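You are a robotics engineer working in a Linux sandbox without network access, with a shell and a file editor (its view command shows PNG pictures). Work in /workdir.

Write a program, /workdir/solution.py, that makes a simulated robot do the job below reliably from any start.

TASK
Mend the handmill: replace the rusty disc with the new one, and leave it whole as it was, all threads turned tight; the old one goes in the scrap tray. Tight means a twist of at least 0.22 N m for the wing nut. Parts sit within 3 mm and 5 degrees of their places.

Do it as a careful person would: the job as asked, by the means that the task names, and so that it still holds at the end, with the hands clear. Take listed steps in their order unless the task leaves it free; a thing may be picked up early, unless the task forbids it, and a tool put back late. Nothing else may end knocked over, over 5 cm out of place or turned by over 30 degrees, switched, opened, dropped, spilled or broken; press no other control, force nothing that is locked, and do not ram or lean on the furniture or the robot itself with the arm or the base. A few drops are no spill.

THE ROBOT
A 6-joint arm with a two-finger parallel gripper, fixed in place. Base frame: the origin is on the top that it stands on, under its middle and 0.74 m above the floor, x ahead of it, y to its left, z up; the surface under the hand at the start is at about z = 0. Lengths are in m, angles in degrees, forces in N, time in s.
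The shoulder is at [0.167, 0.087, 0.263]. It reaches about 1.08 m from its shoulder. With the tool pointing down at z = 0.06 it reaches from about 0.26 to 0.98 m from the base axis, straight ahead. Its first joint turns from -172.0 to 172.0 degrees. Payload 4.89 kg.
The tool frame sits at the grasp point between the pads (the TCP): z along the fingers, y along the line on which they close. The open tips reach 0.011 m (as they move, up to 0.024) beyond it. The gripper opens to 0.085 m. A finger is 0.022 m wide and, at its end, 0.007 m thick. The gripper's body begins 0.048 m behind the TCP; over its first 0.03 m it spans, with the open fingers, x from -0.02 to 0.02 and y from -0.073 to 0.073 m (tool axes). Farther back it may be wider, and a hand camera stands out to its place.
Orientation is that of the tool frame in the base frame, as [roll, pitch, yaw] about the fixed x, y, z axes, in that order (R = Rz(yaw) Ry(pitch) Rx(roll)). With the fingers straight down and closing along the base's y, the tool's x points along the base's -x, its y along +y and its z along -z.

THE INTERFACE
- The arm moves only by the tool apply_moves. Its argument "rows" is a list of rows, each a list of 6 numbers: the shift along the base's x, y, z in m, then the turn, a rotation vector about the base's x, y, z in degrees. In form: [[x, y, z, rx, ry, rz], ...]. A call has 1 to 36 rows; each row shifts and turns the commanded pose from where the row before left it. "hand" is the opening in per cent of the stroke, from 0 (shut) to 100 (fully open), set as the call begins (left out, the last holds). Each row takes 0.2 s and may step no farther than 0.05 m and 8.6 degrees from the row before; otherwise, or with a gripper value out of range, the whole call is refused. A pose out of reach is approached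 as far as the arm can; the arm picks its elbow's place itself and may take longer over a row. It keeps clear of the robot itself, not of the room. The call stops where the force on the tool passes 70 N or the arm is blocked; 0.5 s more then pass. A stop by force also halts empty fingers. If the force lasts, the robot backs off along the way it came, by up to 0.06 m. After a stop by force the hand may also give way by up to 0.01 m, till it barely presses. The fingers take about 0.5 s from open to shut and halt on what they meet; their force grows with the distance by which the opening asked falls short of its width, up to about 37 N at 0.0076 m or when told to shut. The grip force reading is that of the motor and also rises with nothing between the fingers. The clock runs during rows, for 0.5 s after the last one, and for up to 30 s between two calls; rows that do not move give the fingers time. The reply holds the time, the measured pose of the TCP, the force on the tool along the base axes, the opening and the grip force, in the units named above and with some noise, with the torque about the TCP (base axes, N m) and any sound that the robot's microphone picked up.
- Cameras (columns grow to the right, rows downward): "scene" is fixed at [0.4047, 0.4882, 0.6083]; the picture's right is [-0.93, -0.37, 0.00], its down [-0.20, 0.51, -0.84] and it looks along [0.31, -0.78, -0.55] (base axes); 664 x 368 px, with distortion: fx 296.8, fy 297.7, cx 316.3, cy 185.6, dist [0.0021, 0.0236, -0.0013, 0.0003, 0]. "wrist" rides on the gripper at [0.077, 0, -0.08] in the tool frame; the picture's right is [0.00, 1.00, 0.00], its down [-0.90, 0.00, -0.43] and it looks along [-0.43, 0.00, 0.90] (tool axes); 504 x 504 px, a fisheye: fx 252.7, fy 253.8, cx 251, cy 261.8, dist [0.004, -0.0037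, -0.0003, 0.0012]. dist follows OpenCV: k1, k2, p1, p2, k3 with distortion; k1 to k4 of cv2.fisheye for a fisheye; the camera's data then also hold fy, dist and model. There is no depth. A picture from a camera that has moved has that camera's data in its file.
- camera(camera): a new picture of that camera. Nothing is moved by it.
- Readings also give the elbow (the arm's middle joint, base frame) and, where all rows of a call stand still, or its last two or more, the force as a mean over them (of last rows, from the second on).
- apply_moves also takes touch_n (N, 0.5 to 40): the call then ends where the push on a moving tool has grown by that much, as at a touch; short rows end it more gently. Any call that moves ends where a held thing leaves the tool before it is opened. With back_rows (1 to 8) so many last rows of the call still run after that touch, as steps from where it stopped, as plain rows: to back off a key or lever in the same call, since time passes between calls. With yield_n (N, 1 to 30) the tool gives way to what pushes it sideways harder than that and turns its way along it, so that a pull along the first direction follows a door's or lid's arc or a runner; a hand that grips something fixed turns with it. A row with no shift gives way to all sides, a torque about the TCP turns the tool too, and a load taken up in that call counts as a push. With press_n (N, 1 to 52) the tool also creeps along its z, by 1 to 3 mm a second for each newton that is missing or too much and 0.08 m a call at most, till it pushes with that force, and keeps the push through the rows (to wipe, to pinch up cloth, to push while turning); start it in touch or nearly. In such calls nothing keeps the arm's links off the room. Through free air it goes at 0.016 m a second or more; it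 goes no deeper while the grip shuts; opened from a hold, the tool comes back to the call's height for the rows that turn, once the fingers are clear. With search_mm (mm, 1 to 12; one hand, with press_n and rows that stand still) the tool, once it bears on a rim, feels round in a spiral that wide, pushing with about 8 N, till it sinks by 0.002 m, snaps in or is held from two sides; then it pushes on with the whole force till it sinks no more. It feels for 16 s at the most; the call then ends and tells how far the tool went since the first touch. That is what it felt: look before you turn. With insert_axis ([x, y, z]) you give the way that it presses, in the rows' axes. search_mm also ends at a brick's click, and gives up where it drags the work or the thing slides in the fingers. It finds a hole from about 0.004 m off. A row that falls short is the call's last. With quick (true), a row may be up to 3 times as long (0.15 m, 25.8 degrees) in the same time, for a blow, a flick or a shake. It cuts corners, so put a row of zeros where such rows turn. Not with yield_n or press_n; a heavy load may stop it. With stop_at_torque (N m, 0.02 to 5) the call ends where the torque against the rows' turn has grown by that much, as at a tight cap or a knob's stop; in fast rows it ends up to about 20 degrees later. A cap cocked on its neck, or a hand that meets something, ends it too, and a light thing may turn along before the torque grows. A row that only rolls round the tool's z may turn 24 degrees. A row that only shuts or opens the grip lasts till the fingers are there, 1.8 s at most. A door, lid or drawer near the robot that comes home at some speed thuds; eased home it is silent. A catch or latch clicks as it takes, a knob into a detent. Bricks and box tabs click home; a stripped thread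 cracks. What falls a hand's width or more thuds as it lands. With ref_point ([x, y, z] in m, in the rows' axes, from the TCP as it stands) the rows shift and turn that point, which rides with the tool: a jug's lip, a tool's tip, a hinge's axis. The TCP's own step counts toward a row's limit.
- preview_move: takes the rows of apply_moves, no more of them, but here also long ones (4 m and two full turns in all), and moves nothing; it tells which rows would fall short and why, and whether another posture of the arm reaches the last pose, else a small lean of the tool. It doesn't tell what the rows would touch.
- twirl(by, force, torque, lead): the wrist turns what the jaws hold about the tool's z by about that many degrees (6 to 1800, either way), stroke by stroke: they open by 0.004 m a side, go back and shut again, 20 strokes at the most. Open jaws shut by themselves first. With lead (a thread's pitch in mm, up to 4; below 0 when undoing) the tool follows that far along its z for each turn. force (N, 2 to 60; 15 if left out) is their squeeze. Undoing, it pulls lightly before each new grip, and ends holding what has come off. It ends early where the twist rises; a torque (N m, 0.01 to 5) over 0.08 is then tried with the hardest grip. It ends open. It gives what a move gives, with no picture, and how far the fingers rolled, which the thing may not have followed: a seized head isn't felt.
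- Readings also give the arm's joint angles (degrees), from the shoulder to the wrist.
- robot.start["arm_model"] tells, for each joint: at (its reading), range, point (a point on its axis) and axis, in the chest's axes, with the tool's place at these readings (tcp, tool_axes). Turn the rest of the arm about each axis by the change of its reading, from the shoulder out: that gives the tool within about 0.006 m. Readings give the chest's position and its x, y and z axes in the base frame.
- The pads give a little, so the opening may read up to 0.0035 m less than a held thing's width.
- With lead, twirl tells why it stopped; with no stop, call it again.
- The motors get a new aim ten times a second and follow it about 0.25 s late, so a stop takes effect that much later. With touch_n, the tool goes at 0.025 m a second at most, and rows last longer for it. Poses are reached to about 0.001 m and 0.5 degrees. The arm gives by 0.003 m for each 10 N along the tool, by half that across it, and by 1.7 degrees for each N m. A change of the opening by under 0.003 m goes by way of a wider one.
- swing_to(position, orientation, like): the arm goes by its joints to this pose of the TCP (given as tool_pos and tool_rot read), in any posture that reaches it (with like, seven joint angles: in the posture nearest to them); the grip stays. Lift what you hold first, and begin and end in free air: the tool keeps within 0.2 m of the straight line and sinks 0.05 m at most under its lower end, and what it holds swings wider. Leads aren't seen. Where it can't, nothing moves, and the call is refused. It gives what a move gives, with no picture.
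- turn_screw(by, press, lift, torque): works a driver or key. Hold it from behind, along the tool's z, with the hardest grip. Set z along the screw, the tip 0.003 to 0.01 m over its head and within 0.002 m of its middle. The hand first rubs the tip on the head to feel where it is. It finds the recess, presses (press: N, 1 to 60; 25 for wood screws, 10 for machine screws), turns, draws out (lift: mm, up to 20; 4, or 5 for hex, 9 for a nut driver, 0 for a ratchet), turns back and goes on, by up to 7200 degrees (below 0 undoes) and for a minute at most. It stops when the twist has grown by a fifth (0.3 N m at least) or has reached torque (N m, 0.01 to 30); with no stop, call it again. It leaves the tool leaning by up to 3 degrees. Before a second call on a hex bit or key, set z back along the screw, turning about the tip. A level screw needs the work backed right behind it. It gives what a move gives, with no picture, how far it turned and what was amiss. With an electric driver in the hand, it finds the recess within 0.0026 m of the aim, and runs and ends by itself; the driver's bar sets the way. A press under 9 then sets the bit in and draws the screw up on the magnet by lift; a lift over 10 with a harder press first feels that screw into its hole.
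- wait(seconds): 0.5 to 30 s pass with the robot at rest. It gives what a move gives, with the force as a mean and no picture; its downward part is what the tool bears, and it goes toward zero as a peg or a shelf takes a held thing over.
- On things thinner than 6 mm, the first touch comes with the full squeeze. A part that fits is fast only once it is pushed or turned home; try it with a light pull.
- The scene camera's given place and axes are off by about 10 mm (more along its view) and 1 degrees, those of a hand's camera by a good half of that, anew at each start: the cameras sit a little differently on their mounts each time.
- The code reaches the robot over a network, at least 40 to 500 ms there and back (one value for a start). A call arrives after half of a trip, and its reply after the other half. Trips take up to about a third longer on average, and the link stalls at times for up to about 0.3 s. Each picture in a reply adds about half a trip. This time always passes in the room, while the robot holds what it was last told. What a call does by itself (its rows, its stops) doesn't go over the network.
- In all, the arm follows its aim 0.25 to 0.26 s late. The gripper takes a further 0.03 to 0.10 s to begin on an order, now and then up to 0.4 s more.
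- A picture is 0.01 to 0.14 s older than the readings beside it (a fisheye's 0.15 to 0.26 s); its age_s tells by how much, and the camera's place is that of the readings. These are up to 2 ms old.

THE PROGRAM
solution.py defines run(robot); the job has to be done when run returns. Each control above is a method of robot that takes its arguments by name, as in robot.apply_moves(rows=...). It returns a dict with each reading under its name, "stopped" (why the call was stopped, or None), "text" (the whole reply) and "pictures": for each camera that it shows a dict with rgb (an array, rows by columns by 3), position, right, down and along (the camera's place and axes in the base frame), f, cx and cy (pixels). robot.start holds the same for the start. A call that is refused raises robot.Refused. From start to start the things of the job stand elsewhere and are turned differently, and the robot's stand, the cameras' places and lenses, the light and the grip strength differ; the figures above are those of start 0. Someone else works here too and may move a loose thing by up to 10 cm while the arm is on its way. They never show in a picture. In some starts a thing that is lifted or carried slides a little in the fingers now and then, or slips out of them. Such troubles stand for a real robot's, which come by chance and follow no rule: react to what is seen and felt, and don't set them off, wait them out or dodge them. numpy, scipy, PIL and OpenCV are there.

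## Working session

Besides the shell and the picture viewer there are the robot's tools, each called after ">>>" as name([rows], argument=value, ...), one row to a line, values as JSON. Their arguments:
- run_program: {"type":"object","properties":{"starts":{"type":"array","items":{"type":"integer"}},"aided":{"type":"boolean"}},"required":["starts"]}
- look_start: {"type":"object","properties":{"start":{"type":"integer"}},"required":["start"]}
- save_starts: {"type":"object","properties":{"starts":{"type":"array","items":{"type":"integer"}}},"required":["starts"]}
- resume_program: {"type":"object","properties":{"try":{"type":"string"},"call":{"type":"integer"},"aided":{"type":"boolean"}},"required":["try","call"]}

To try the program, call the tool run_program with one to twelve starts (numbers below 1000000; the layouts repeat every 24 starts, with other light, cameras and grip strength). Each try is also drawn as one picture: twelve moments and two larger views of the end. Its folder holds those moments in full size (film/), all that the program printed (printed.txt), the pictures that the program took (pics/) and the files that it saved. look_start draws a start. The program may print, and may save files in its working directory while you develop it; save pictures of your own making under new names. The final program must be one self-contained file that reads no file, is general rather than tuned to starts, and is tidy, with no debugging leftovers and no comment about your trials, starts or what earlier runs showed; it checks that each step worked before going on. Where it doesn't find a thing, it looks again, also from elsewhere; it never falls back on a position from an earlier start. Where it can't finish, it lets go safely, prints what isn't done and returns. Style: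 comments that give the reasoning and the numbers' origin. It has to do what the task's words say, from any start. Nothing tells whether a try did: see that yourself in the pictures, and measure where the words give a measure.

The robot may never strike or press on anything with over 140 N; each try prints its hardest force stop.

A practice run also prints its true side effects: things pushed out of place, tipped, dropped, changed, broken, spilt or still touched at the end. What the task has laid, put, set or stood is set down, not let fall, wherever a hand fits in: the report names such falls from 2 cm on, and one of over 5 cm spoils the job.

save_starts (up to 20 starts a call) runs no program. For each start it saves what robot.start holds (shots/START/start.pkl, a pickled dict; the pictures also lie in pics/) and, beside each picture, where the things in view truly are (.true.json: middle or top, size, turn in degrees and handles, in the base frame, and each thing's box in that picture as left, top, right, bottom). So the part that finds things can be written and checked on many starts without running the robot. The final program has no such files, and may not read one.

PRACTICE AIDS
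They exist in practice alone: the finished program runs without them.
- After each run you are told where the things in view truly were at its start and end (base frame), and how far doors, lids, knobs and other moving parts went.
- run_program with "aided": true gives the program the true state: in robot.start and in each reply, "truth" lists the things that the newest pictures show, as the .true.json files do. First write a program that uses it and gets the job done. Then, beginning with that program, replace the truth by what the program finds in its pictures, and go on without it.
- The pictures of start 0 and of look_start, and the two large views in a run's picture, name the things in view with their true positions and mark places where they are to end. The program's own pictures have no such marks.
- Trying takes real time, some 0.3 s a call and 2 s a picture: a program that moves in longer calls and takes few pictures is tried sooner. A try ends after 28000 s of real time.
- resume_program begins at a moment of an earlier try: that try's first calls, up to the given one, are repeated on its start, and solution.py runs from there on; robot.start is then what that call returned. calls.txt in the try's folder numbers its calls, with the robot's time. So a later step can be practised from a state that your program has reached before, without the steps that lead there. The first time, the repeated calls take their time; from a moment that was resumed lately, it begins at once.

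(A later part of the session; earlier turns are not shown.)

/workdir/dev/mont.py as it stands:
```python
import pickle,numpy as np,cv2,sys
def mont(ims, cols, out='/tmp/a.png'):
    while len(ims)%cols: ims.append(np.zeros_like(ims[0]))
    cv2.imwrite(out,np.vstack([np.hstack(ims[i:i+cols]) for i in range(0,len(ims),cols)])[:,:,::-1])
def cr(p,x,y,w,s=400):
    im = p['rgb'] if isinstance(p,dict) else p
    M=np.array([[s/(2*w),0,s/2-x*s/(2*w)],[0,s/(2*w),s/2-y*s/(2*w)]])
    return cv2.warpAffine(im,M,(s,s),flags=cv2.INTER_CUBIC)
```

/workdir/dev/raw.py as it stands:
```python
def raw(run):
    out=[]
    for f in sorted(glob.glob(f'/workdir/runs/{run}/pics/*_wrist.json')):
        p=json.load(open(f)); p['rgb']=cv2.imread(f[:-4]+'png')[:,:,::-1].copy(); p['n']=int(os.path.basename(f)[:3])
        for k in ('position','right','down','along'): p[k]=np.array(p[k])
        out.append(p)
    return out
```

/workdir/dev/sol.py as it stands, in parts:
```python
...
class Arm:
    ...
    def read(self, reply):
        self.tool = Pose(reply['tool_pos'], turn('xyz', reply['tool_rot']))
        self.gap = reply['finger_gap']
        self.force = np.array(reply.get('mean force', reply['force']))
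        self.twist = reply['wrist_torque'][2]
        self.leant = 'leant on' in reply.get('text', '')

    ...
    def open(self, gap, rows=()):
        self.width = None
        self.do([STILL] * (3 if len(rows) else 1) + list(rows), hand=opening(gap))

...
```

```bash
cd /workdir; sed -n 960,1441p solution.py
```

```text
        return share, along_ribs(views, pose) if part is self.new else pose

    def identify(self, part, views, lead):
        """The pose of a part near a lead, whichever way it lies, or None."""
        centre = lead.t if lead.t[2] > 0.05 else np.r_[lead.t[:2], 0.005]
        guesses = (pose for rest in part.rests for _, pose in part.spot(views, rest, centre, 0.13, 3))
        found, least = None, 0.45 if part in self.nuts else 0.55  # false matches stay under 0.3 and 0.4
        for guess in itertools.chain(guesses, [lead]):  # the outline shows even where gloss hides the colour
            share, pose = self.make_out(part, views, guess)
            if share > least and self.plausible(part, pose):
                found, least = pose, share
            if least > 0.7:
                break
        return found

    def locate(self, part):
        """Find a loose part: where it was, else nearby, else by looking round from higher up."""
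        leads, part.leads = [*part.leads, part.pose], ()
        centres = [part.pose.t, self.mill.t]
        for _ in range(2 * TRIES):
            if not leads and centres:
                views, below = self.look_round(centres.pop(0), 0.3), np.r_[self.arm.tool.t[:2], 0.005]
                finds = [find for rest in part.rests for find in part.spot(views, rest, below, 0.45, 8)]
                for _, pose in sorted(finds, key=lambda find: -find[0]):
                    fresh = all(apart(pose.t, lead.t) > 0.06 for lead in leads)
                    if len(leads) < 4 and fresh and self.plausible(part, pose):
                        leads.append(pose)
            if leads:
                lead = leads.pop(0)
                pose = self.identify(part, self.look_at(lead.t, self.clear(lead.t) + part.hold / 4), lead)
                if pose and apart(pose.t, lead.t) < 0.03:  # half a turn doesn't show, so keep track of it
                    part.pose = pose * spun(180 * (pose.R[:, 0] @ part.pose.R[:, 0] < 0))
                    return
                if pose:  # it has moved: look again from over it
                    leads.insert(0, pose)
        raise Stuck(f'the {part.name} cannot be found')

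    def plausible(self, part, pose):
        """Whether a find is on the table, within reach and not another part that looks alike."""
        others = [other.pose.t for other in self.lying_about(part) if part in self.nuts]
        return (self.room_at(pose.t)[0] > 0.005 and 0.2 < apart(pose.t, self.arm.axis) < 0.9
                and all(apart(pose.t, t) > 0.025 for t in others))

    # ---- picking up and setting down

    def close_on(self, part, pose):
        """Grip a part that stands at pose; tells whether the fingers have it."""
        arm, widths, crowding = self.arm, part.grips(pose), self.crowding(part, pose.t)

        def cost(goal):
            crosswise = widths[goal] != part.width  # only serves to get a part out of a tight place
            toppled = part.rest(goal.inv() * pose).tilt / 180
            later = self.awkward(self.mill * YOKE_SEAT * pose.inv() * goal) if part is self.yoke else 0
            return crowding(goal, widths[goal]) + 0.15 * crosswise + toppled + later

        goal = self.best(widths, cost)
        over = raised(goal, 0.03)
        if not part.seat and apart(pose.t, self.mill.t) < 0.2:  # beside the mill, feel all the way down
            over = at_least(over, self.clear(over.t))
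        self.go(over, hand=opening(widths[goal] + 0.018))
        if arm.feel_down(over.t[2] - goal.t[2], 5, 0.005):
            arm.shift(0.002 * UP)
        if arm.tool.t[2] > goal.t[2] + 0.014 or not arm.grip(widths[goal]):
            self.let_go(part)
            return False
        # As they close, the fingers centre the part and square it.
        self.held = Pose(arm.tool.inv()(pose.t) * (1, 0, 1), goal.R.T @ pose.R)
        return True

    def let_go(self, part):
        self.arm.open((self.arm.width or part.width) + 0.016)
        self.arm.shift(0.045 * UP)

    def take(self, part, pose):
        """Grip a part and lift it clear of its studs or its place; tells whether it is held as usual."""
        if not self.close_on(part, pose):
            return False
        part.seat, part.pose = None, pose
        self.arm.shift((0.072 if part is self.yoke else 0.03) * UP, 0.008)
        return self.arm.width == part.width and pose.tilt < 45

    def sits_well(self, part):
        """See how the part sits in the fingers; tells whether it is still square and deep in them."""
        if part is self.old:
            return True
        views, tool, play = [self.picture()], self.arm.tool, (2, 0.5, 4, 0.5, 4, 0.3)
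        share, pose = likeliest(fit(views, [(part.solids, Pose())], raised(tool * self.held, -drop), play,
                                    self.surroundings(part), tool.R, (8, 4, 2)) for drop in (0, 0.005, 0.01))
        if share < 0.5:
            return True
        if part is self.new:
            pose = along_ribs(views, pose)
        change = (tool * self.held).inv() * pose
        if change.tilt > 5 or apart(change.t, (0, 0)) > 0.0025:
            self.held = tool.inv() * pose
            return False
        if abs(change.t[2]) > 0.002:  # less is within the error of the fit, here and below
            self.held = self.held * Pose(change.t * UP)
        if abs(change.yaw) > 3:
            self.held = self.held * spun(change.yaw)
        return self.held.t[2] < part.hold + 0.006

    def free_place(self, part):
        """A level place for a part, clear of the others and of all that is tall, well within reach."""
        size = {self.yoke: 0.085, self.new: 0.055}.get(part, 0.035)
        reach, to_mill = apart(self.map, self.arm.axis), apart(self.map, self.mill.t)
        side = bearing(self.map[..., :2] - self.arm.axis)
        lacks = [3 * (size + 0.01 - self.flat), 2 * (0.14 - self.clearance), 0.245 - to_mill,
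                 3 * (0.33 - reach), 0.2 * (0.39 - reach), reach - 0.72, 0.015 * (abs(side - 4) - 76),
                 size + 0.13 - apart(self.map, self.tray.t)]
        taken = {other: other.pose.t for other in self.lying_about(part)}
        if part in self.nuts and self.yoke.seat:  # the yoke needs the most room, so it chooses first
            taken[self.yoke] = self.free_place(self.yoke)
        for other, place in taken.items():
            room = {self.yoke: 0.13, self.new: 0.09}.get(other, 0.06)  # with the hand that will fetch it
            lacks.append(3 * (size + room - apart(self.map, place)))
        cost = np.maximum(lacks, 0).sum(0) + 0.02 * to_mill - 0.3 * self.floor
        y, x = np.unravel_index(cost.argmin(), cost.shape)
        return self.map[y, x] + self.floor[y, x] * UP

    def set_down(self, part, goal):
        """Lower the held part to the tool pose goal and let go; tells whether it came to rest there."""
        arm = self.arm
        there = arm.travel(raised(goal, 0.028), self.clear)
        if not (there and arm.feel_down(0.05) and arm.tool.t[2] < goal.t[2] + 0.016):
            return False
        rest = arm.tool * self.held
        part.pose = level(np.r_[rest.t[:2], np.clip(rest.t[2], 0, 0.01)], rest.yaw)
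        self.let_go(part)
        return True

    def park(self, part):
        """Set the held part down in a free place; a toppled one a quarter turn more upright, if may be."""
        for _ in range(TRIES):
            self.sits_well(part)
            place, rest = self.free_place(part), part.rest(self.held)
            goals = [level(place, yaw) * rest * self.held.inv() for yaw in range(0, 360, 20)]
            crowding = self.crowding(part, place)
            if self.set_down(part, self.best(goals, lambda goal: crowding(goal, self.arm.width))):
                return True
            self.flat = np.minimum(self.flat, apart(self.map, place) - 0.06)  # something lies there
            self.arm.shift(0.06 * UP)
        raise Stuck(f'there is no place for the {part.name}')

    def scrap(self, part):
        """Lay the rusty disc in the tray, off centre or leaning if the middle is out of reach."""
        arm = self.arm
        for _ in range(TRIES):
            self.locate_tray()
            # The wrist finds most room outward and, far round to the right, toward the front.
            forward = np.interp(arm.swing(self.tray.t), (-110, -90), (50, 0))
            hinge, poses = turn('z', 90 + forward) @ arm.outward(self.tray.t), []
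            for lean, x, y in itertools.product((0, 7, 14), (-0.026, 0, 0.026), (-0.016, 0, 0.016)):
                z = 0.004 + 0.045 * np.sin(np.radians(lean))  # its rim on the tray's floor
                place = Pose(self.tray((x, y, z)), rotation(lean * hinge))
                options = [place * spun(yaw) * self.held.inv() for yaw in range(0, 360, 30)]
                poses.append(min(options, key=self.awkward))
            if self.set_down(part, self.best(poses, lambda pose: apart(pose.t, self.tray.t))):
                self.locate_tray()
                self.locate(part)
                return bool((abs(self.tray.inv()(part.pose.t)) < (0.045, 0.035, 0.015)).all())
        raise Stuck('the rusty disc finds no rest in the tray')

    def move(self, part, put):
        """Fetch a part from wherever it is and put it; if it slips or doesn't take, begin again."""
        self.in_work = part
        for _ in range(2 * TRIES):
            try:
                if part.seat or put in (self.fit_part, self.screw_on):
                    self.locate_mill()
                if self.fetch(part) and put(part):
                    return
                if self.arm.width:  # a new grip and a new look may do it
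                    self.park(part)
            except Slipped:
                print(f'The {part.name} has slipped and is fetched again.')
                self.lose(part)
        raise Stuck(f'the {part.name} would not go where it should')

    def fetch(self, part):
        if not part.seat:
            self.locate(part)
            if part not in self.nuts or part.pose.t[2] < 0.12:
                return self.take(part, part.pose)
            on_stud = level(np.r_[part.pose.t[:2], NUT_FREE], part.pose.yaw)  # it has dropped back onto it
            part.seat = self.mill.inv() * on_stud
        return self.unscrew(part) if part in self.nuts else self.take(part, self.mill * part.seat)

    def lose(self, part):
        """A slip may be noticed late, so the part lies somewhere between its last place and the hand."""
        self.arm.open(part.width + 0.018)
        if part.seat:
            return
        below = self.arm.tool * self.held
        part.leads = [part.pose, level(np.r_[(part.pose.t + below.t)[:2] / 2, 0.005], below.yaw)]
        part.pose = level(np.r_[below.t[:2], 0.005], below.yaw)
        if apart(below.t, self.mill.t) < 0.08:
            part.leads = [at_least(part.pose, part.perch), *part.leads]
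            if part is self.new:  # right down in its seat it has no outline of its own, but can be felt
                part.seat = DISC_SEAT
                if abs(self.excess(part)) > 0.0025:
                    part.seat = None

    # ---- the mill as a whole

    def slide_mill(self, shift):
        """Draw the mill along the table by its yoke, which the nuts hold fast; returns how far it went."""
        arm, start = self.arm, self.mill.t
        for _ in range(TRIES):
            way = start + shift - self.mill.t
            if np.linalg.norm(way) < 0.003:
                break
            if np.linalg.norm(way) > 0.055:  # someone else has given it a new place
                return np.zeros(3)
            if self.close_on(self.yoke, self.mill * YOKE_SEAT):
                arm.width, grasp = None, arm.tool.t
                arm.shift(0.004 * UP)  # takes some 12 N off the table, so it slides and doesn't tip
                for _ in range(4):  # the arm gives by some 5 mm before the mill follows
                    if apart(arm.tool.t, grasp + way) > 0.0015:
                        arm.shift((grasp + way - arm.tool.t) * (1, 1, 0), 0.003, touch_n=40)
                arm.shift(arm.tool.t - arm.aim.t)
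                self.mill = Pose(self.mill.t + (arm.tool.t - grasp) * (1, 1, 0), self.mill.R)
                self.let_go(self.yoke)
            self.locate_mill()
        if apart(self.mill.t, start + shift) > 0.012:
            raise Stuck('the mill does not slide')
        return self.mill.t - start

    def make_room(self):
        """A mill too near the base is drawn outward for the time of the work."""
        self.locate_mill()
        stud = min((self.mill(seat.t) for seat in NUT_SEATS), key=lambda point: apart(point, self.arm.axis))
        lack = NUT_REACH - apart(stud, self.arm.axis)
        if lack > 0:
            self.drawn = self.slide_mill(min(lack + 0.006, 0.045) * self.arm.outward(stud))

    # ---- the wing nuts

    def straddle(self, point, yaw, way):
        """Bring the open fingers down round a nut at this yaw of the tool, or half a turn from it,
        as far back as can be for turning that way (1 tightens). Tells whether they got there."""
        arm, back = self.arm, -way * ROLL_LIMIT
        roll = back + way * (way * (arm.roll(pointing_down(point, yaw)) - back) % 180)
        if np.linalg.norm(arm.tool.t - point) < 0.012:
            arm.open(0.056, [[*(point - arm.aim.t), 0, 0, 0]] + roll_rows(roll - arm.roll(arm.aim)))
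            return True
        self.go(raised(arm.rolled(point, roll), 0.03), hand=opening(0.058))
        return not arm.feel_down(0.03, 5, 0.005)

    def fork(self, stud, wings, way):
        """Put the fingers loosely to either side of a nut's wings, whose yaw is given.

        Like that they turn it by form, at any height and with over 1 N m, whereas a grip on the
        wings' tips slips from 0.3 N m on. Tells whether the fingers are in place.
        """
        arm = self.arm
        if not self.straddle(np.r_[stud[:2], NUT_SEATS[0].t[2] + 0.028], wings - FORK_LEAD * way, way):
            return False
        arm.do([STILL] * 3, hand=opening(FORK))
        if arm.gap > FORK + 0.004:
            arm.do([STILL] * 2)
        return arm.gap < FORK + 0.004

    def nut_on(self, nut):
        """The nut on its stud as the camera sees it, or None."""
        foot = self.mill(nut.seat.t)
        views, others = self.look_at(foot, 0.225), self.surroundings(nut)
        guesses = (level(foot, self.mill.yaw + yaw) for yaw in range(0, 180, 15))
        share, pose = likeliest(fit(views, [(NUT, Pose())], guess, (1.5, 1.5, 3, 0, 0, 12), others,
                                    reaches=(6, 3, 2)) for guess in guesses)
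        return pose if share > 0.45 else None  # with the wings elsewhere it is under 0.3

    def unscrew(self, nut):
        """Turn a nut off its stud and lift it clear; tells whether the hand has it."""
        arm, pose = self.arm, self.nut_on(nut)
        if pose is None:
            return False
        foot, wings, empty = self.mill(nut.seat.t), pose.yaw, arm.weigh()
        loose = foot[2] > NUT_FREE - 0.0008
        if not loose:  # it may be tight
            if not self.fork(foot, wings, -1):
                self.let_go(nut)
                return False
            arm.do(roll_rows(-20, 5) + roll_rows(-130, 12), stop_at_torque=1.2)
            wings = arm.tool.yaw - FORK_LAG
        for _ in range(24):
            if not (self.straddle(foot + nut.hold * UP, wings + 90, -1) and arm.grip(nut.width)):
                self.let_go(nut)
                return False
            # As long as the thread holds, a pull of a few mm loads the arm by some 5 N.
            stroke, loose = 0 if loose else ROLL_LIMIT + arm.roll(arm.aim), False
            arm.do(roll_rows(-stroke) + [[0, 0, 0.0025, 0, 0, 0]] + [STILL] * 3)
            wings = arm.tool.yaw + 90
            foot[:2] += 0.4 * (arm.tool.t + GIVE * (arm.force - empty) - foot)[:2]
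            foot[2] = min(foot[2] + PITCH * stroke / 360, NUT_FREE)
            nut.seat = self.mill.inv() * level(foot, wings)
            if arm.force[2] - empty[2] > -1.5:
                arm.shift(0.0025 * UP, still=3)
                if arm.force[2] - empty[2] > -1.5:
                    self.held = nut.grip().inv()
                    nut.seat, nut.pose = None, level(foot, wings)
                    arm.shift(0.02 * UP, 0.005)
                    return True
        raise Stuck('a wing nut does not come off')

    def start_thread(self, nut, stud):
        """Set the held nut on a stud and give it most of a turn; tells whether the thread took."""
        arm = self.arm
        self.go(raised(arm.rolled(stud + nut.hold * UP, -ROLL_LIMIT), 0.024))
        if not self.sits_well(nut) or self.held.tilt < 176:
            return False
        empty = arm.weigh()
        arm.shift((stud - (arm.aim * self.held).t) * (1, 1, 0))
        if not arm.feel_down((arm.aim * self.held).t[2] - NUT_FREE + 0.005, 3, 0.003):
            return False
        arm.do([STILL] * 3, press_n=8, search_mm=3)
        if abs((arm.tool * self.held).t[2] - NUT_FREE) > 0.0045:
            return False
        if arm.do(roll_rows(ROLL_LIMIT - arm.roll(arm.aim), 15), press_n=5, stop_at_torque=0.2):
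            arm.do(roll_rows(-ROLL_LIMIT - arm.roll(arm.aim)))  # it binds, so it sits askew
        arm.shift(0.0045 * UP, still=3)
        return arm.force[2] - empty[2] < -2

    def run_down(self):
        """Turn the fork on to the wrist's end or till the nut is tight; tells whether it is.

        The torque can be read only just after a move, so once it rises the steps are small.
        """
        arm, idle = self.arm, np.inf  # steps since something resisted
        for _ in range(100):
            left = ROLL_LIMIT - arm.roll(arm.aim)
            if left < 3:
                break
            if idle < 12:
                arm.do(roll_rows(3))
                if arm.twist > TIGHT:
                    return True
                idle = 0 if arm.twist > 0.1 else idle + 1
            elif arm.do(roll_rows(left, 15), stop_at_torque=0.2):
                idle = 0
        return False

    def screw_on(self, nut):
        """Screw the held nut on; tells whether it is tight, and all the way down."""
        arm, seat = self.arm, NUT_SEATS[self.nuts.index(nut)]
        stud = np.r_[self.mill(seat.t)[:2], NUT_FREE]
        if not self.start_thread(nut, stud) and not arm.shift(0.02 * UP, 0.005, touch_n=8):
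            return False
        stud[:2] = (stud + arm.tool.t)[:2] / 2
        wings, tight = arm.tool.yaw + 90, False
        height = NUT_FREE - PITCH * (ROLL_LIMIT + arm.roll(arm.tool)) / 360
        while not tight and height > seat.t[2] - 0.003 and self.fork(stud, wings, 1):
            contact = arm.roll(arm.tool) + FORK_LAG - FORK_LEAD
            tight = self.run_down()
            wings = arm.tool.yaw + FORK_LAG
            height -= PITCH * max(arm.roll(arm.tool) - contact, 30) / 360
        nut.seat = at_least(level(seat.t, wings - self.mill.yaw), height)
        home = tight and height < seat.t[2] + 0.001
        if home:
            print(f'A wing nut is turned tight with {arm.twist:.2f} N m.')
        self.let_go(nut)
        return home

    # ---- yoke and disc

    def sink(self, goal, depth, search):
        """Lower the held part toward the tool pose goal; how far over that it comes to rest."""
        arm, over = self.arm, raised(goal, depth + 0.006)
        arm.do(arm.path([at_least(arm.aim, over.t[2]), over]))
        if not arm.feel_down(depth + 0.012, 4, 0.003):
            return np.inf
        if search and arm.tool.t[2] > goal.t[2] + HOME:
            arm.do([STILL] * 3, press_n=8, search_mm=3, insert_axis=[0, 0, -1])
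            arm.feel_down(depth, 4, 0.003)
        return arm.tool.t[2] - goal.t[2]

    def excess(self, part):
        """Feel the top of a part on the mill: how much higher it is than it should be."""
        arm, gap = self.arm, max(part.width - 0.016, 0)
        touch = self.mill(part.seat.t) + (part.height + fingertips(gap)) * UP
        self.go(raised(arm.rolled(touch, arm.roll(arm.aim)), 0.02), hand=opening(gap))
        arm.feel_down(0.028, 3, 0.003)
        excess = arm.tool.t[2] - touch[2]
        arm.shift(0.03 * UP)
        return excess

    def fit_part(self, part):
        """Put the disc on its arbor or the yoke on its studs; tells whether it is home."""
        arm = self.arm
        seat, depth = (YOKE_SEAT, 0.066) if part is self.yoke else (DISC_SEAT, 0.018)

        def goals():
            return [self.mill * seat * spun(yaw) * self.held.inv() for yaw in range(0, 360, part.period)]

        def reversed_yoke(goal):  # it fits either way, but goes back as it was if the hand has room
            return 0.05 * (part is self.yoke and (goal * self.held).R[:, 0] @ self.mill.R[:, 0] < 0)

        self.go(raised(self.best(goals(), reversed_yoke), depth + 0.014))
        if not self.sits_well(part):
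            return False
        # The ribs leave open whether the disc's square hole is in line or 45 degrees off.
        # In line it sinks deeper, even if it catches on the arbor's edge.
        ways = sorted(goals(), key=lambda goal: abs(arm.roll(goal) - arm.roll(arm.aim)))
        ways = [ways[0], self.best(ways[1:3])] if part is self.new else ways[:1]
        rests = {}
        for goal in ways:
            rests[goal] = self.sink(goal, depth, False)
            if rests[goal] < HOME:
                break
        else:
            if not any(self.sink(goal, depth, True) < HOME for goal in sorted(ways, key=rests.get)):
                arm.shift((depth + 0.01) * UP, 0.008)
                return False
        part.seat = seat
        self.let_go(part)
        excess = self.excess(part)
        if abs(excess) > 0.0025:
            part.seat = raised(seat, excess) if excess > 0 else None
        return part.seat is seat

    def square_up(self):
        """The arbor leaves the disc some 5 degrees of play, so turn it till its ribs are in line."""
        for _ in range(TRIES):
            views = self.locate_mill()
            pose = along_ribs(views, self.mill * DISC_SEAT)
            error = wrap(pose.yaw - self.mill.yaw)
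            if abs(error) < 2.5:  # half of what is allowed; the ribs show it to within 1.5
                return
            if self.close_on(self.new, pose):
                self.arm.width = None  # it stays on its seat
                self.arm.do(roll_rows(error, 2) + [STILL], stop_at_torque=0.2)
                self.let_go(self.new)
        if abs(error) > 4:
            raise Stuck('the new disc cannot be turned square')

    # ---- from start to end

    def put_back(self):
        """Return the mill to its place and see that it is whole."""
        self.locate_mill()
        self.slide_mill(-self.drawn)
        if not all(self.nut_on(nut) for nut in self.nuts):
            raise Stuck('a wing nut is not seen on its stud')

    def withdraw(self):
        """Set down whatever is still held and take the hand clear."""
        arm = self.arm
        try:
            if arm.width and not self.in_work.seat:
                self.park(self.in_work)
        except (Stuck, Slipped, self.robot.Refused):  # any spot will do, but the part must not fall
            arm.width = None
            arm.do(arm.path([arm.wide(at_least(arm.aim, CRUISE))]), touch_n=15)
            arm.feel_down(arm.tool.t[2])
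        arm.open(min(arm.gap + 0.016, STROKE))
        arm.do(arm.path([at_least(arm.aim, 0.2), arm.wide(at_least(arm.aim, 0.3))]))

    def mend(self):
        steps = [('find the things', self.survey),
                 ('make room for the hand', self.make_room),
                 *(('take a wing nut off', self.move, nut, self.park) for nut in self.nuts),
                 ('take the yoke off', self.move, self.yoke, self.park),
                 ('scrap the rusty disc', self.move, self.old, self.scrap),
                 ('fit the new disc', self.move, self.new, self.fit_part),
                 ('turn it square', self.square_up),
                 ('put the yoke back', self.move, self.yoke, self.fit_part),
                 *(('screw a wing nut tight', self.move, nut, self.screw_on) for nut in self.nuts),
                 ('leave the mill whole in its place', self.put_back)]
        for done, (_, step, *arguments) in enumerate(steps):
            try:
                step(*arguments)
            except (Stuck, self.robot.Refused) as reason:
                left = ', '.join(name for name, *_ in steps[done:])
                print(f'Stopped, as {reason}. Not done: {left}.')
                break
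        else:
            print('The mill is mended.')
        self.withdraw()


def run(robot):
    Job(robot).mend()
```

>>> run_program(starts=[6000,6001,6002,6003,6004,6005,6006,6007,6008,6009,6010,6011])

```text
start 6000: the program ran to its end; ended at 928 s after 564 calls; force stops 0; side effects: none; picture: runs/048_start6000/film.png
truly, at the start (base frame, m): handmill body middle [0.326, -0.073, 0.07], turned -172.0 degrees; new disc middle [0.732, 0.078, 0.023], turned 100.0 degrees; mill yoke middle [0.325, -0.064, 0.117], turned -172.0 degrees; wing nut middle [0.388, -0.054, 0.14], turned -172.0 degrees; wing nut middle [0.261, -0.073, 0.14], turned -172.0 degrees; rusty disc middle [0.325, -0.064, 0.099], turned -172.0 degrees; scrap tray top [0.109, -0.283, 0.004], turned -164.0 degrees; mill leaflet middle [0.314, -0.506, 0.133], turned -136.0 degrees
truly, at the end (base frame, m): handmill body middle [0.326, -0.072, 0.07], turned -169.0 degrees; new disc middle [0.324, -0.063, 0.099], turned 100.0 degrees; mill yoke middle [0.325, -0.062, 0.117], turned -169.0 degrees; wing nut middle [0.387, -0.051, 0.14], turned -170.0 degrees; wing nut middle [0.261, -0.074, 0.14], turned -6.0 degrees; rusty disc middle [0.114, -0.279, 0.017], turned 33.0 degrees; scrap tray top [0.109, -0.283, 0.004], turned -164.0 degrees; mill leaflet middle [0.314, -0.506, 0.133], turned -136.0 degrees; scrap tray middle [0.109, -0.283, 0.014], turned -164.0 degrees
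A wing nut is turned tight with 0.66 N m.
A wing nut is turned tight with 0.57 N m.
The mill is mended.

start 6001: the program ran to its end; ended at 825 s after 441 calls; force stops 0; side effects: none; picture: runs/048_start6001/film.png
truly, at the start (base frame, m): handmill body middle [0.446, -0.07, 0.07], turned -77.0 degrees; new disc middle [0.297, 0.171, 0.023], turned 9.0 degrees; mill yoke middle [0.436, -0.072, 0.117], turned -77.0 degrees; wing nut middle [0.421, -0.01, 0.14], turned -77.0 degrees; wing nut middle [0.451, -0.134, 0.14], turned -77.0 degrees; rusty disc middle [0.436, -0.072, 0.099], turned -77.0 degrees; scrap tray top [0.624, -0.293, 0.004], turned -63.0 degrees
truly, at the end (base frame, m): handmill body middle [0.445, -0.07, 0.07], turned -76.0 degrees; new disc middle [0.436, -0.071, 0.099], turned 14.0 degrees; mill yoke middle [0.436, -0.072, 0.117], turned -76.0 degrees; wing nut middle [0.42, -0.01, 0.14], turned -160.0 degrees; wing nut middle [0.451, -0.134, 0.14], turned 1.0 degrees; rusty disc middle [0.624, -0.294, 0.017], turned -90.0 degrees; scrap tray top [0.624, -0.293, 0.004], turned -63.0 degrees; scrap tray middle [0.624, -0.293, 0.014], turned -63.0 degrees; mill leaflet middle [0.794, -0.006, 0.133], turned -45.0 degrees
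A wing nut is turned tight with 0.57 N m.
A wing nut is turned tight with 0.61 N m.
The mill is mended.

start 6002: the program ran to its end; ended at 944 s after 464 calls; force stops 0; side effects: none; picture: runs/048_start6002/film.png
truly, at the start (base frame, m): handmill body middle [0.164, 0.495, 0.07], turned 45.0 degrees; new disc middle [0.041, 0.358, 0.013], turned 9.0 degrees; mill yoke middle [0.171, 0.488, 0.117], turned 45.0 degrees; wing nut middle [0.126, 0.443, 0.14], turned 45.0 degrees; wing nut middle [0.217, 0.533, 0.14], turned 45.0 degrees; rusty disc middle [0.171, 0.488, 0.099], turned 45.0 degrees; scrap tray top [0.333, 0.689, 0.004], turned 18.0 degrees
truly, at the end (base frame, m): handmill body middle [0.164, 0.494, 0.07], turned 45.0 degrees; new disc middle [0.172, 0.487, 0.099], turned 44.0 degrees; mill yoke middle [0.171, 0.487, 0.117], turned 45.0 degrees; wing nut middle [0.126, 0.442, 0.14], turned 105.0 degrees; wing nut middle [0.216, 0.532, 0.14], turned -79.0 degrees; rusty disc middle [0.333, 0.689, 0.017], turned 60.0 degrees; scrap tray top [0.333, 0.689, 0.004], turned 18.0 degrees; scrap tray middle [0.333, 0.689, 0.014], turned 18.0 degrees; mill leaflet middle [0.12, 0.926, 0.133], turned 38.0 degrees
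A wing nut is turned tight with 0.68 N m.
A wing nut is turned tight with 0.57 N m.
The mill is mended.

start 6003: the program ran to its end; ended at 741 s after 442 calls; force stops 0; side effects: none; picture: runs/048_start6003/film.png
truly, at the start (base frame, m): handmill body middle [0.275, -0.312, 0.07], turned -92.0 degrees; new disc middle [0.403, -0.05, 0.023], turned -170.0 degrees; mill yoke middle [0.265, -0.312, 0.117], turned -92.0 degrees; wing nut middle [0.268, -0.248, 0.14], turned -92.0 degrees; wing nut middle [0.262, -0.376, 0.14], turned -92.0 degrees; rusty disc middle [0.265, -0.312, 0.099], turned -92.0 degrees; scrap tray top [0.219, -0.594, 0.004], turned -61.0 degrees; scrap tray middle [0.219, -0.594, 0.014], turned -61.0 degrees
truly, at the end (base frame, m): handmill body middle [0.274, -0.311, 0.07], turned -92.0 degrees; new disc middle [0.265, -0.312, 0.099], turned 88.0 degrees; mill yoke middle [0.264, -0.311, 0.117], turned -92.0 degrees; wing nut middle [0.266, -0.247, 0.14], turned -32.0 degrees; wing nut middle [0.262, -0.375, 0.14], turned 140.0 degrees; rusty disc middle [0.218, -0.594, 0.017], turned -90.0 degrees; scrap tray top [0.219, -0.594, 0.004], turned -61.0 degrees; mill leaflet middle [0.568, -0.525, 0.133], turned -94.0 degrees; scrap tray middle [0.219, -0.594, 0.014], turned -61.0 degrees
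A wing nut is turned tight with 0.51 N m.
A wing nut is turned tight with 0.63 N m.
The mill is mended.

start 6004: the program ran to its end; ended at 945 s after 522 calls; force stops 0; side effects: none; picture: runs/048_start6004/film.png
truly, at the start (base frame, m): handmill body middle [0.406, 0.01, 0.07], turned -43.0 degrees; new disc middle [0.322, 0.319, 0.023], turned 118.0 degrees; mill yoke middle [0.399, 0.003, 0.117], turned -43.0 degrees; wing nut middle [0.352, 0.046, 0.14], turned -43.0 degrees; wing nut middle [0.445, -0.041, 0.14], turned -43.0 degrees; rusty disc middle [0.399, 0.003, 0.099], turned -43.0 degrees; scrap tray top [0.571, -0.211, 0.004], turned -17.0 degrees; mill parts board middle [0.239, 0.266, 0.005], turned -48.0 degrees
truly, at the end (base frame, m): handmill body middle [0.404, 0.01, 0.07], turned -43.0 degrees; new disc middle [0.397, 0.003, 0.099], turned 48.0 degrees; mill yoke middle [0.397, 0.003, 0.117], turned -43.0 degrees; wing nut middle [0.351, 0.046, 0.14], turned -159.0 degrees; wing nut middle [0.444, -0.041, 0.14], turned -167.0 degrees; rusty disc middle [0.571, -0.211, 0.017], turned -43.0 degrees; scrap tray top [0.571, -0.211, 0.004], turned -17.0 degrees; scrap tray middle [0.571, -0.211, 0.014], turned -17.0 degrees; mill leaflet middle [0.823, -0.091, 0.133], turned -43.0 degrees
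The rusty disc has slipped and is fetched again.
A wing nut is turned tight with 0.74 N m.
A wing nut is turned tight with 0.69 N m.
The mill is mended.

start 6005: the program ran to its end; ended at 814 s after 470 calls; force stops 0; side effects: none; picture: runs/048_start6005/film.png
truly, at the start (base frame, m): handmill body middle [0.342, 0.011, 0.07], turned -165.0 degrees; new disc middle [0.558, 0.185, 0.022], turned -28.0 degrees; mill yoke middle [0.339, 0.02, 0.117], turned -165.0 degrees; wing nut middle [0.401, 0.037, 0.14], turned -165.0 degrees; wing nut middle [0.277, 0.004, 0.14], turned -165.0 degrees; rusty disc middle [0.339, 0.02, 0.099], turned -165.0 degrees; scrap tray top [0.214, -0.245, 0.004], turned -144.0 degrees; mill leaflet middle [0.408, -0.38, 0.133], turned -133.0 degrees
truly, at the end (base frame, m): handmill body middle [0.339, 0.011, 0.07], turned -164.0 degrees; new disc middle [0.337, 0.021, 0.099], turned -74.0 degrees; mill yoke middle [0.338, 0.021, 0.117], turned -164.0 degrees; wing nut middle [0.398, 0.038, 0.14], turned 29.0 degrees; wing nut middle [0.275, 0.004, 0.14], turned 13.0 degrees; rusty disc middle [0.219, -0.239, 0.017], turned 150.0 degrees; scrap tray top [0.214, -0.245, 0.004], turned -144.0 degrees; mill parts board middle [0.608, 0.32, 0.005], turned -125.0 degrees
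A wing nut is turned tight with 0.56 N m.
A wing nut is turned tight with 0.62 N m.
The mill is mended.

start 6006: the program ran to its end; ended at 883 s after 473 calls; force stops 0; side effects: none; picture: runs/048_start6006/film.png
truly, at the start (base frame, m): handmill body middle [0.307, 0.162, 0.07], turned -127.0 degrees; new disc middle [0.37, 0.434, 0.023], turned 79.0 degrees; mill yoke middle [0.299, 0.168, 0.117], turned -127.0 degrees; wing nut middle [0.337, 0.219, 0.14], turned -127.0 degrees; wing nut middle [0.261, 0.117, 0.14], turned -127.0 degrees; rusty disc middle [0.299, 0.168, 0.099], turned -127.0 degrees; scrap tray top [0.283, -0.161, 0.004], turned -99.0 degrees; mill leaflet middle [0.578, -0.105, 0.133], turned -91.0 degrees
truly, at the end (base frame, m): handmill body middle [0.305, 0.162, 0.07], turned -127.0 degrees; new disc middle [0.298, 0.168, 0.099], turned 53.0 degrees; mill yoke middle [0.298, 0.169, 0.117], turned -127.0 degrees; wing nut middle [0.336, 0.219, 0.14], turned -120.0 degrees; wing nut middle [0.259, 0.117, 0.14], turned 39.0 degrees; rusty disc middle [0.302, -0.165, 0.017], turned 90.0 degrees; scrap tray top [0.283, -0.161, 0.004], turned -99.0 degrees; mill leaflet middle [0.578, -0.105, 0.133], turned -91.0 degrees
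A wing nut is turned tight with 0.58 N m.
A wing nut is turned tight with 0.59 N m.
Stopped, as a wing nut is not seen on its stud. Not done: leave the mill whole in its place.

start 6007: the program ran to its end; ended at 917 s after 488 calls; force stops 0; side effects: none; picture: runs/048_start6007/film.png
truly, at the start (base frame, m): handmill body middle [0.49, -0.143, 0.07], turned -39.0 degrees; new disc middle [0.429, 0.105, 0.021], turned 102.0 degrees; mill yoke middle [0.484, -0.151, 0.117], turned -39.0 degrees; wing nut middle [0.434, -0.11, 0.14], turned -39.0 degrees; wing nut middle [0.534, -0.191, 0.14], turned -39.0 degrees; rusty disc middle [0.484, -0.151, 0.099], turned -39.0 degrees; scrap tray top [0.714, -0.36, 0.004], turned -65.0 degrees
truly, at the end (base frame, m): handmill body middle [0.49, -0.142, 0.07], turned -39.0 degrees; new disc middle [0.483, -0.15, 0.099], turned 141.0 degrees; mill yoke middle [0.484, -0.151, 0.117], turned -39.0 degrees; wing nut middle [0.434, -0.11, 0.14], turned 3.0 degrees; wing nut middle [0.533, -0.191, 0.14], turned 3.0 degrees; rusty disc middle [0.716, -0.359, 0.017], turned -30.0 degrees; scrap tray top [0.714, -0.36, 0.004], turned -65.0 degrees; mill leaflet middle [0.851, -0.107, 0.133], turned -37.0 degrees; scrap tray middle [0.714, -0.36, 0.014], turned -65.0 degrees
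A wing nut is turned tight with 0.52 N m.
A wing nut is turned tight with 0.73 N m.
The mill is mended.

start 6008: the program ran to its end; ended at 798 s after 474 calls; force stops 0; side effects: none; picture: runs/048_start6008/film.png
truly, at the start (base frame, m): handmill body middle [0.36, -0.213, 0.07], turned 142.0 degrees; new disc middle [0.772, -0.344, 0.023], turned -100.0 degrees; mill yoke middle [0.366, -0.205, 0.117], turned 142.0 degrees; wing nut middle [0.416, -0.244, 0.14], turned 142.0 degrees; wing nut middle [0.315, -0.165, 0.14], turned 142.0 degrees; rusty disc middle [0.366, -0.205, 0.099], turned 142.0 degrees; scrap tray top [0.072, -0.278, 0.004], turned -170.0 degrees; mill leaflet middle [0.06, -0.55, 0.133], turned 174.0 degrees
truly, at the end (base frame, m): handmill body middle [0.359, -0.212, 0.07], turned 142.0 degrees; new disc middle [0.366, -0.204, 0.099], turned -129.0 degrees; mill yoke middle [0.365, -0.205, 0.117], turned 142.0 degrees; wing nut middle [0.416, -0.244, 0.14], turned 168.0 degrees; wing nut middle [0.315, -0.165, 0.14], turned -32.0 degrees; rusty disc middle [0.1, -0.288, 0.017], turned -30.0 degrees; scrap tray top [0.072, -0.278, 0.004], turned -170.0 degrees; scrap tray middle [0.072, -0.278, 0.014], turned -170.0 degrees; mill leaflet middle [0.06, -0.55, 0.133], turned 174.0 degrees
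A wing nut is turned tight with 0.65 N m.
A wing nut is turned tight with 0.64 N m.
The mill is mended.

start 6009: the program ran to its end; ended at 799 s after 436 calls; force stops 0; side effects: none; picture: runs/048_start6009/film.png
truly, at the start (base frame, m): handmill body middle [0.445, -0.071, 0.07], turned -10.0 degrees; new disc middle [0.283, 0.257, 0.023], turned 15.0 degrees; mill yoke middle [0.443, -0.081, 0.117], turned -10.0 degrees; wing nut middle [0.38, -0.069, 0.14], turned -10.0 degrees; wing nut middle [0.506, -0.092, 0.14], turned -10.0 degrees; rusty disc middle [0.443, -0.081, 0.099], turned -10.0 degrees; scrap tray top [0.643, -0.26, 0.004], turned -44.0 degrees
truly, at the end (base frame, m): handmill body middle [0.444, -0.071, 0.07], turned -10.0 degrees; new disc middle [0.442, -0.081, 0.099], turned -9.0 degrees; mill yoke middle [0.443, -0.08, 0.117], turned -10.0 degrees; wing nut middle [0.38, -0.069, 0.14], turned 5.0 degrees; wing nut middle [0.505, -0.092, 0.14], turned -170.0 degrees; rusty disc middle [0.643, -0.259, 0.017], turned 0.0 degrees; scrap tray top [0.643, -0.26, 0.004], turned -44.0 degrees; scrap tray middle [0.643, -0.26, 0.014], turned -44.0 degrees; mill leaflet middle [0.853, -0.066, 0.133], turned -41.0 degrees
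A wing nut is turned tight with 0.66 N m.
A wing nut is turned tight with 0.68 N m.
The mill is mended.

start 6010: the program ran to its end; ended at 849 s after 442 calls; force stops 0; side effects: none; picture: runs/048_start6010/film.png
truly, at the start (base frame, m): handmill body middle [0.371, -0.293, 0.07], turned -158.0 degrees; new disc middle [0.67, -0.317, 0.023], turned 24.0 degrees; mill yoke middle [0.368, -0.283, 0.117], turned -158.0 degrees; wing nut middle [0.427, -0.26, 0.14], turned -158.0 degrees; wing nut middle [0.308, -0.307, 0.14], turned -158.0 degrees; rusty disc middle [0.368, -0.283, 0.099], turned -158.0 degrees; scrap tray top [0.117, -0.284, 0.004], turned -165.0 degrees; mill leaflet middle [0.089, -0.579, 0.133], turned 180.0 degrees; scrap tray middle [0.117, -0.284, 0.014], turned -165.0 degrees
truly, at the end (base frame, m): handmill body middle [0.37, -0.291, 0.07], turned -159.0 degrees; new disc middle [0.367, -0.283, 0.099], turned 21.0 degrees; mill yoke middle [0.367, -0.283, 0.117], turned -159.0 degrees; wing nut middle [0.426, -0.259, 0.14], turned -12.0 degrees; wing nut middle [0.307, -0.305, 0.14], turned 152.0 degrees; rusty disc middle [0.116, -0.281, 0.017], turned 150.0 degrees; scrap tray top [0.117, -0.284, 0.004], turned -165.0 degrees; scrap tray middle [0.117, -0.284, 0.014], turned -165.0 degrees; mill leaflet middle [0.089, -0.579, 0.133], turned 180.0 degrees
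A wing nut is turned tight with 0.59 N m.
A wing nut is turned tight with 0.53 N m.
The mill is mended.

start 6011: the program ran to its end; ended at 740 s after 441 calls; force stops 0; side effects: none; picture: runs/048_start6011/film.png
truly, at the start (base frame, m): handmill body middle [0.41, 0.21, 0.07], turned 27.0 degrees; new disc middle [0.072, 0.412, 0.023], turned -52.0 degrees; mill yoke middle [0.414, 0.201, 0.117], turned 27.0 degrees; wing nut middle [0.357, 0.173, 0.14], turned 27.0 degrees; wing nut middle [0.472, 0.23, 0.14], turned 27.0 degrees; rusty disc middle [0.414, 0.201, 0.099], turned 27.0 degrees; scrap tray top [0.674, 0.231, 0.004], turned 17.0 degrees; mill parts board middle [0.084, 0.36, 0.005], turned -9.0 degrees
truly, at the end (base frame, m): handmill body middle [0.409, 0.211, 0.07], turned 27.0 degrees; new disc middle [0.413, 0.201, 0.099], turned -65.0 degrees; mill yoke middle [0.413, 0.202, 0.117], turned 26.0 degrees; wing nut middle [0.356, 0.173, 0.14], turned 49.0 degrees; wing nut middle [0.471, 0.23, 0.14], turned -128.0 degrees; rusty disc middle [0.677, 0.231, 0.017], turned 30.0 degrees; scrap tray top [0.674, 0.231, 0.004], turned 17.0 degrees; scrap tray middle [0.674, 0.231, 0.014], turned 17.0 degrees; mill leaflet middle [0.709, 0.516, 0.133], turned -10.0 degrees
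A wing nut is turned tight with 0.65 N m.
A wing nut is turned tight with 0.74 N m.
The mill is mended.
```

```bash
cd /workdir; cp solution.py dev/final_048.py; ls runs/048_start6006 runs/048_start6006/pics | tail -40; tail -30 runs/048_start6006/calls.txt | cut -c1-260; cat dev/raw.py; cat dev/L.py
```

```text
315_wrist.json
315_wrist.png
318_wrist.json
318_wrist.png
321_wrist.json
321_wrist.png
332_wrist.json
332_wrist.png
348_wrist.json
348_wrist.png
351_wrist.json
351_wrist.png
354_wrist.json
354_wrist.png
357_wrist.json
357_wrist.png
367_wrist.json
367_wrist.png
423_wrist.json
423_wrist.png
426_wrist.json
426_wrist.png
429_wrist.json
429_wrist.png
432_wrist.json
432_wrist.png
442_wrist.json
442_wrist.png
497_wrist.json
497_wrist.png
500_wrist.json
500_wrist.png
515_wrist.json
515_wrist.png
518_wrist.json
518_wrist.png
521_wrist.json
521_wrist.png
524_wrist.json
524_wrist.png
444 851.1 s apply_moves
445 851.3 s camera
446 851.8 s preview_move
447 853.2 s apply_moves
448 853.4 s camera
449 854.5 s preview_move
450 854.8 s preview_move
451 856.8 s apply_moves
452 858.9 s apply_moves
453 860.5 s apply_moves
454 861.5 s apply_moves
455 863.2 s apply_moves
456 864.4 s apply_moves
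457 865.4 s apply_moves
458 866.9 s apply_moves
459 868.3 s apply_moves
460 868.7 s preview_move
461 870.4 s apply_moves
462 870.7 s camera
463 871.2 s preview_move
464 872.5 s apply_moves
465 872.8 s camera
466 873.9 s preview_move
467 875.6 s apply_moves
468 875.9 s camera
469 876.4 s preview_move
470 877.5 s apply_moves
471 877.8 s camera
472 881.6 s apply_moves
473 883.0 s apply_moves
def raw(run):
    out=[]
    for f in sorted(glob.glob(f'/workdir/runs/{run}/pics/*_wrist.json')):
        p=json.load(open(f)); p['rgb']=cv2.imread(f[:-4]+'png')[:,:,::-1].copy(); p['n']=int(os.path.basename(f)[:3])
        for k in ('position','right','down','along'): p[k]=np.array(p[k])
        out.append(p)
    return out
import sys,pickle,json,time,os,glob; sys.path.insert(0,'/workdir/dev')
exec(''.join(open(f'/workdir/dev/{f}.py').read() for f in ('p1','p2','p3','p4','ov')))
from mont import *
np.set_printoptions(suppress=True,precision=1,linewidth=200)
def load(run):
    P=pickle.load(open(f'/workdir/runs/{run}/pics.pkl','rb'))
    for p in P: p['rgb']=cv2.imdecode(p['rgb'],1)
    return P
def V(p,fix=None):
    v=View(p,p['fix'] if fix is None else fix); v.tool=Pose(*p['tool']); v.hand=[(fingers(p['gap']),v.tool)]; return v
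def tru(p,name): return [t for t in p['truth'] if name in t['name'] and 'centre' in t]
def tpose(t):
    h={'wing nut':.012,'mill yoke':.039,'handmill body':0.07}.get(t['name'],.013)
    return level(t['centre'],t['yaw'])*Pose((0,-0.0095*(h==0.07),-h))
R=lambda p:f'<{(p.t*1000)} y{p.yaw:.1f} t{p.tilt:.1f}>'
```

View /workdir/runs/048_start6006/film.png

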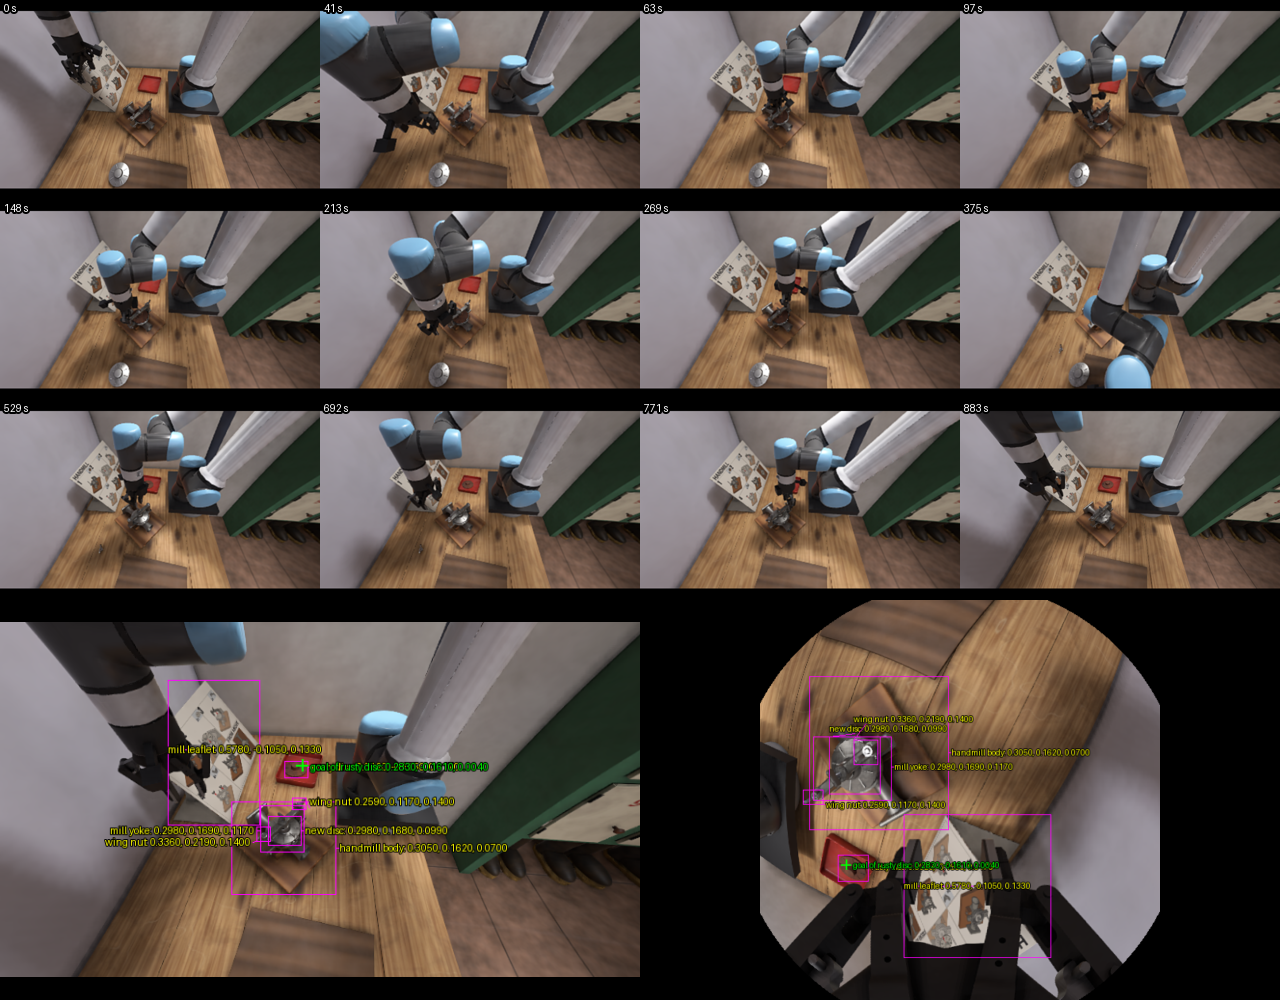

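```bash
cd /workdir/dev; cat ov.py mont.py; cat > t9.py <<'E'
exec(open('L.py').read()); exec(open('raw.py').read())
P=raw('048_start6006'); print([p['n'] for p in P]); print({k:v for k,v in P[-1].items() if k!='rgb'})
ims=[p['rgb'] for p in P[-6:]]
cv2.imwrite('o.png',np.vstack([np.hstack(ims[:3]),np.hstack(ims[3:])])[:,:,::-1])
E
python3 t9.py
```

```text
def overlay(v,parts,pose,others=(),size=500,pad=10):
    scene=[(s,pose*p) for s,p in parts]+list(others)+v.hand
    P,out=outline(v,scene,len(parts)); px=v.project(P); e,ok=edges(v,px,out,3)
    a=v.project(np.vstack([q(s.corners) for ss,q in scene[:len(parts)] for s in ss]))
    c=(a.min(0)+a.max(0))/2; w=(a.max(0)-a.min(0)).max()/2+pad; s=size/(2*w)
    im=cv2.warpAffine(v.picture['rgb'],np.array([[s,0,size/2-c[0]*s],[0,s,size/2-c[1]*s]]),(size,size),flags=cv2.INTER_CUBIC)
    im=np.clip(255*(im/255.)**0.7,0,255).astype(np.uint8)
    for p,ee,o in zip(px,e,ok):
        q=((p-c)*s+size/2).round().astype(int)
        cv2.circle(im,tuple(map(int,q)),0,(255,0,255) if not o else (0,255,0) if abs(ee)<1 else (255,0,0) if ee<0 else (0,90,255),-1)
    return im
import pickle,numpy as np,cv2,sys
def mont(ims, cols, out='/tmp/a.png'):
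    while len(ims)%cols: ims.append(np.zeros_like(ims[0]))
    cv2.imwrite(out,np.vstack([np.hstack(ims[i:i+cols]) for i in range(0,len(ims),cols)])[:,:,::-1])
def cr(p,x,y,w,s=400):
    im = p['rgb'] if isinstance(p,dict) else p
    M=np.array([[s/(2*w),0,s/2-x*s/(2*w)],[0,s/(2*w),s/2-y*s/(2*w)]])
    return cv2.warpAffine(im,M,(s,s),flags=cv2.INTER_CUBIC)
[0, 5, 8, 12, 15, 19, 23, 26, 30, 33, 38, 41, 59, 62, 65, 69, 72, 76, 131, 141, 145, 148, 151, 200, 210, 214, 221, 231, 234, 245, 257, 260, 263, 267, 270, 273, 276, 287, 306, 309, 312, 315, 318, 321, 332, 348, 351, 354, 357, 367, 423, 426, 429, 432, 442, 497, 500, 515, 518, 521, 524]
{'position': array([0.4, 0.3, 0.3]), 'right': array([0.9, 0.4, 0. ]), 'down': array([ 0.4, -0.8,  0.4]), 'along': array([ 0.2, -0.4, -0.9]), 'f': 252.7, 'cx': 251.0, 'cy': 261.8, 'fy': 253.8, 'dist': [0.004, -0.0037, -0.0003, 0.0012], 'model': 'fisheye', 'age_s': 0.235, 'n': 524}
```

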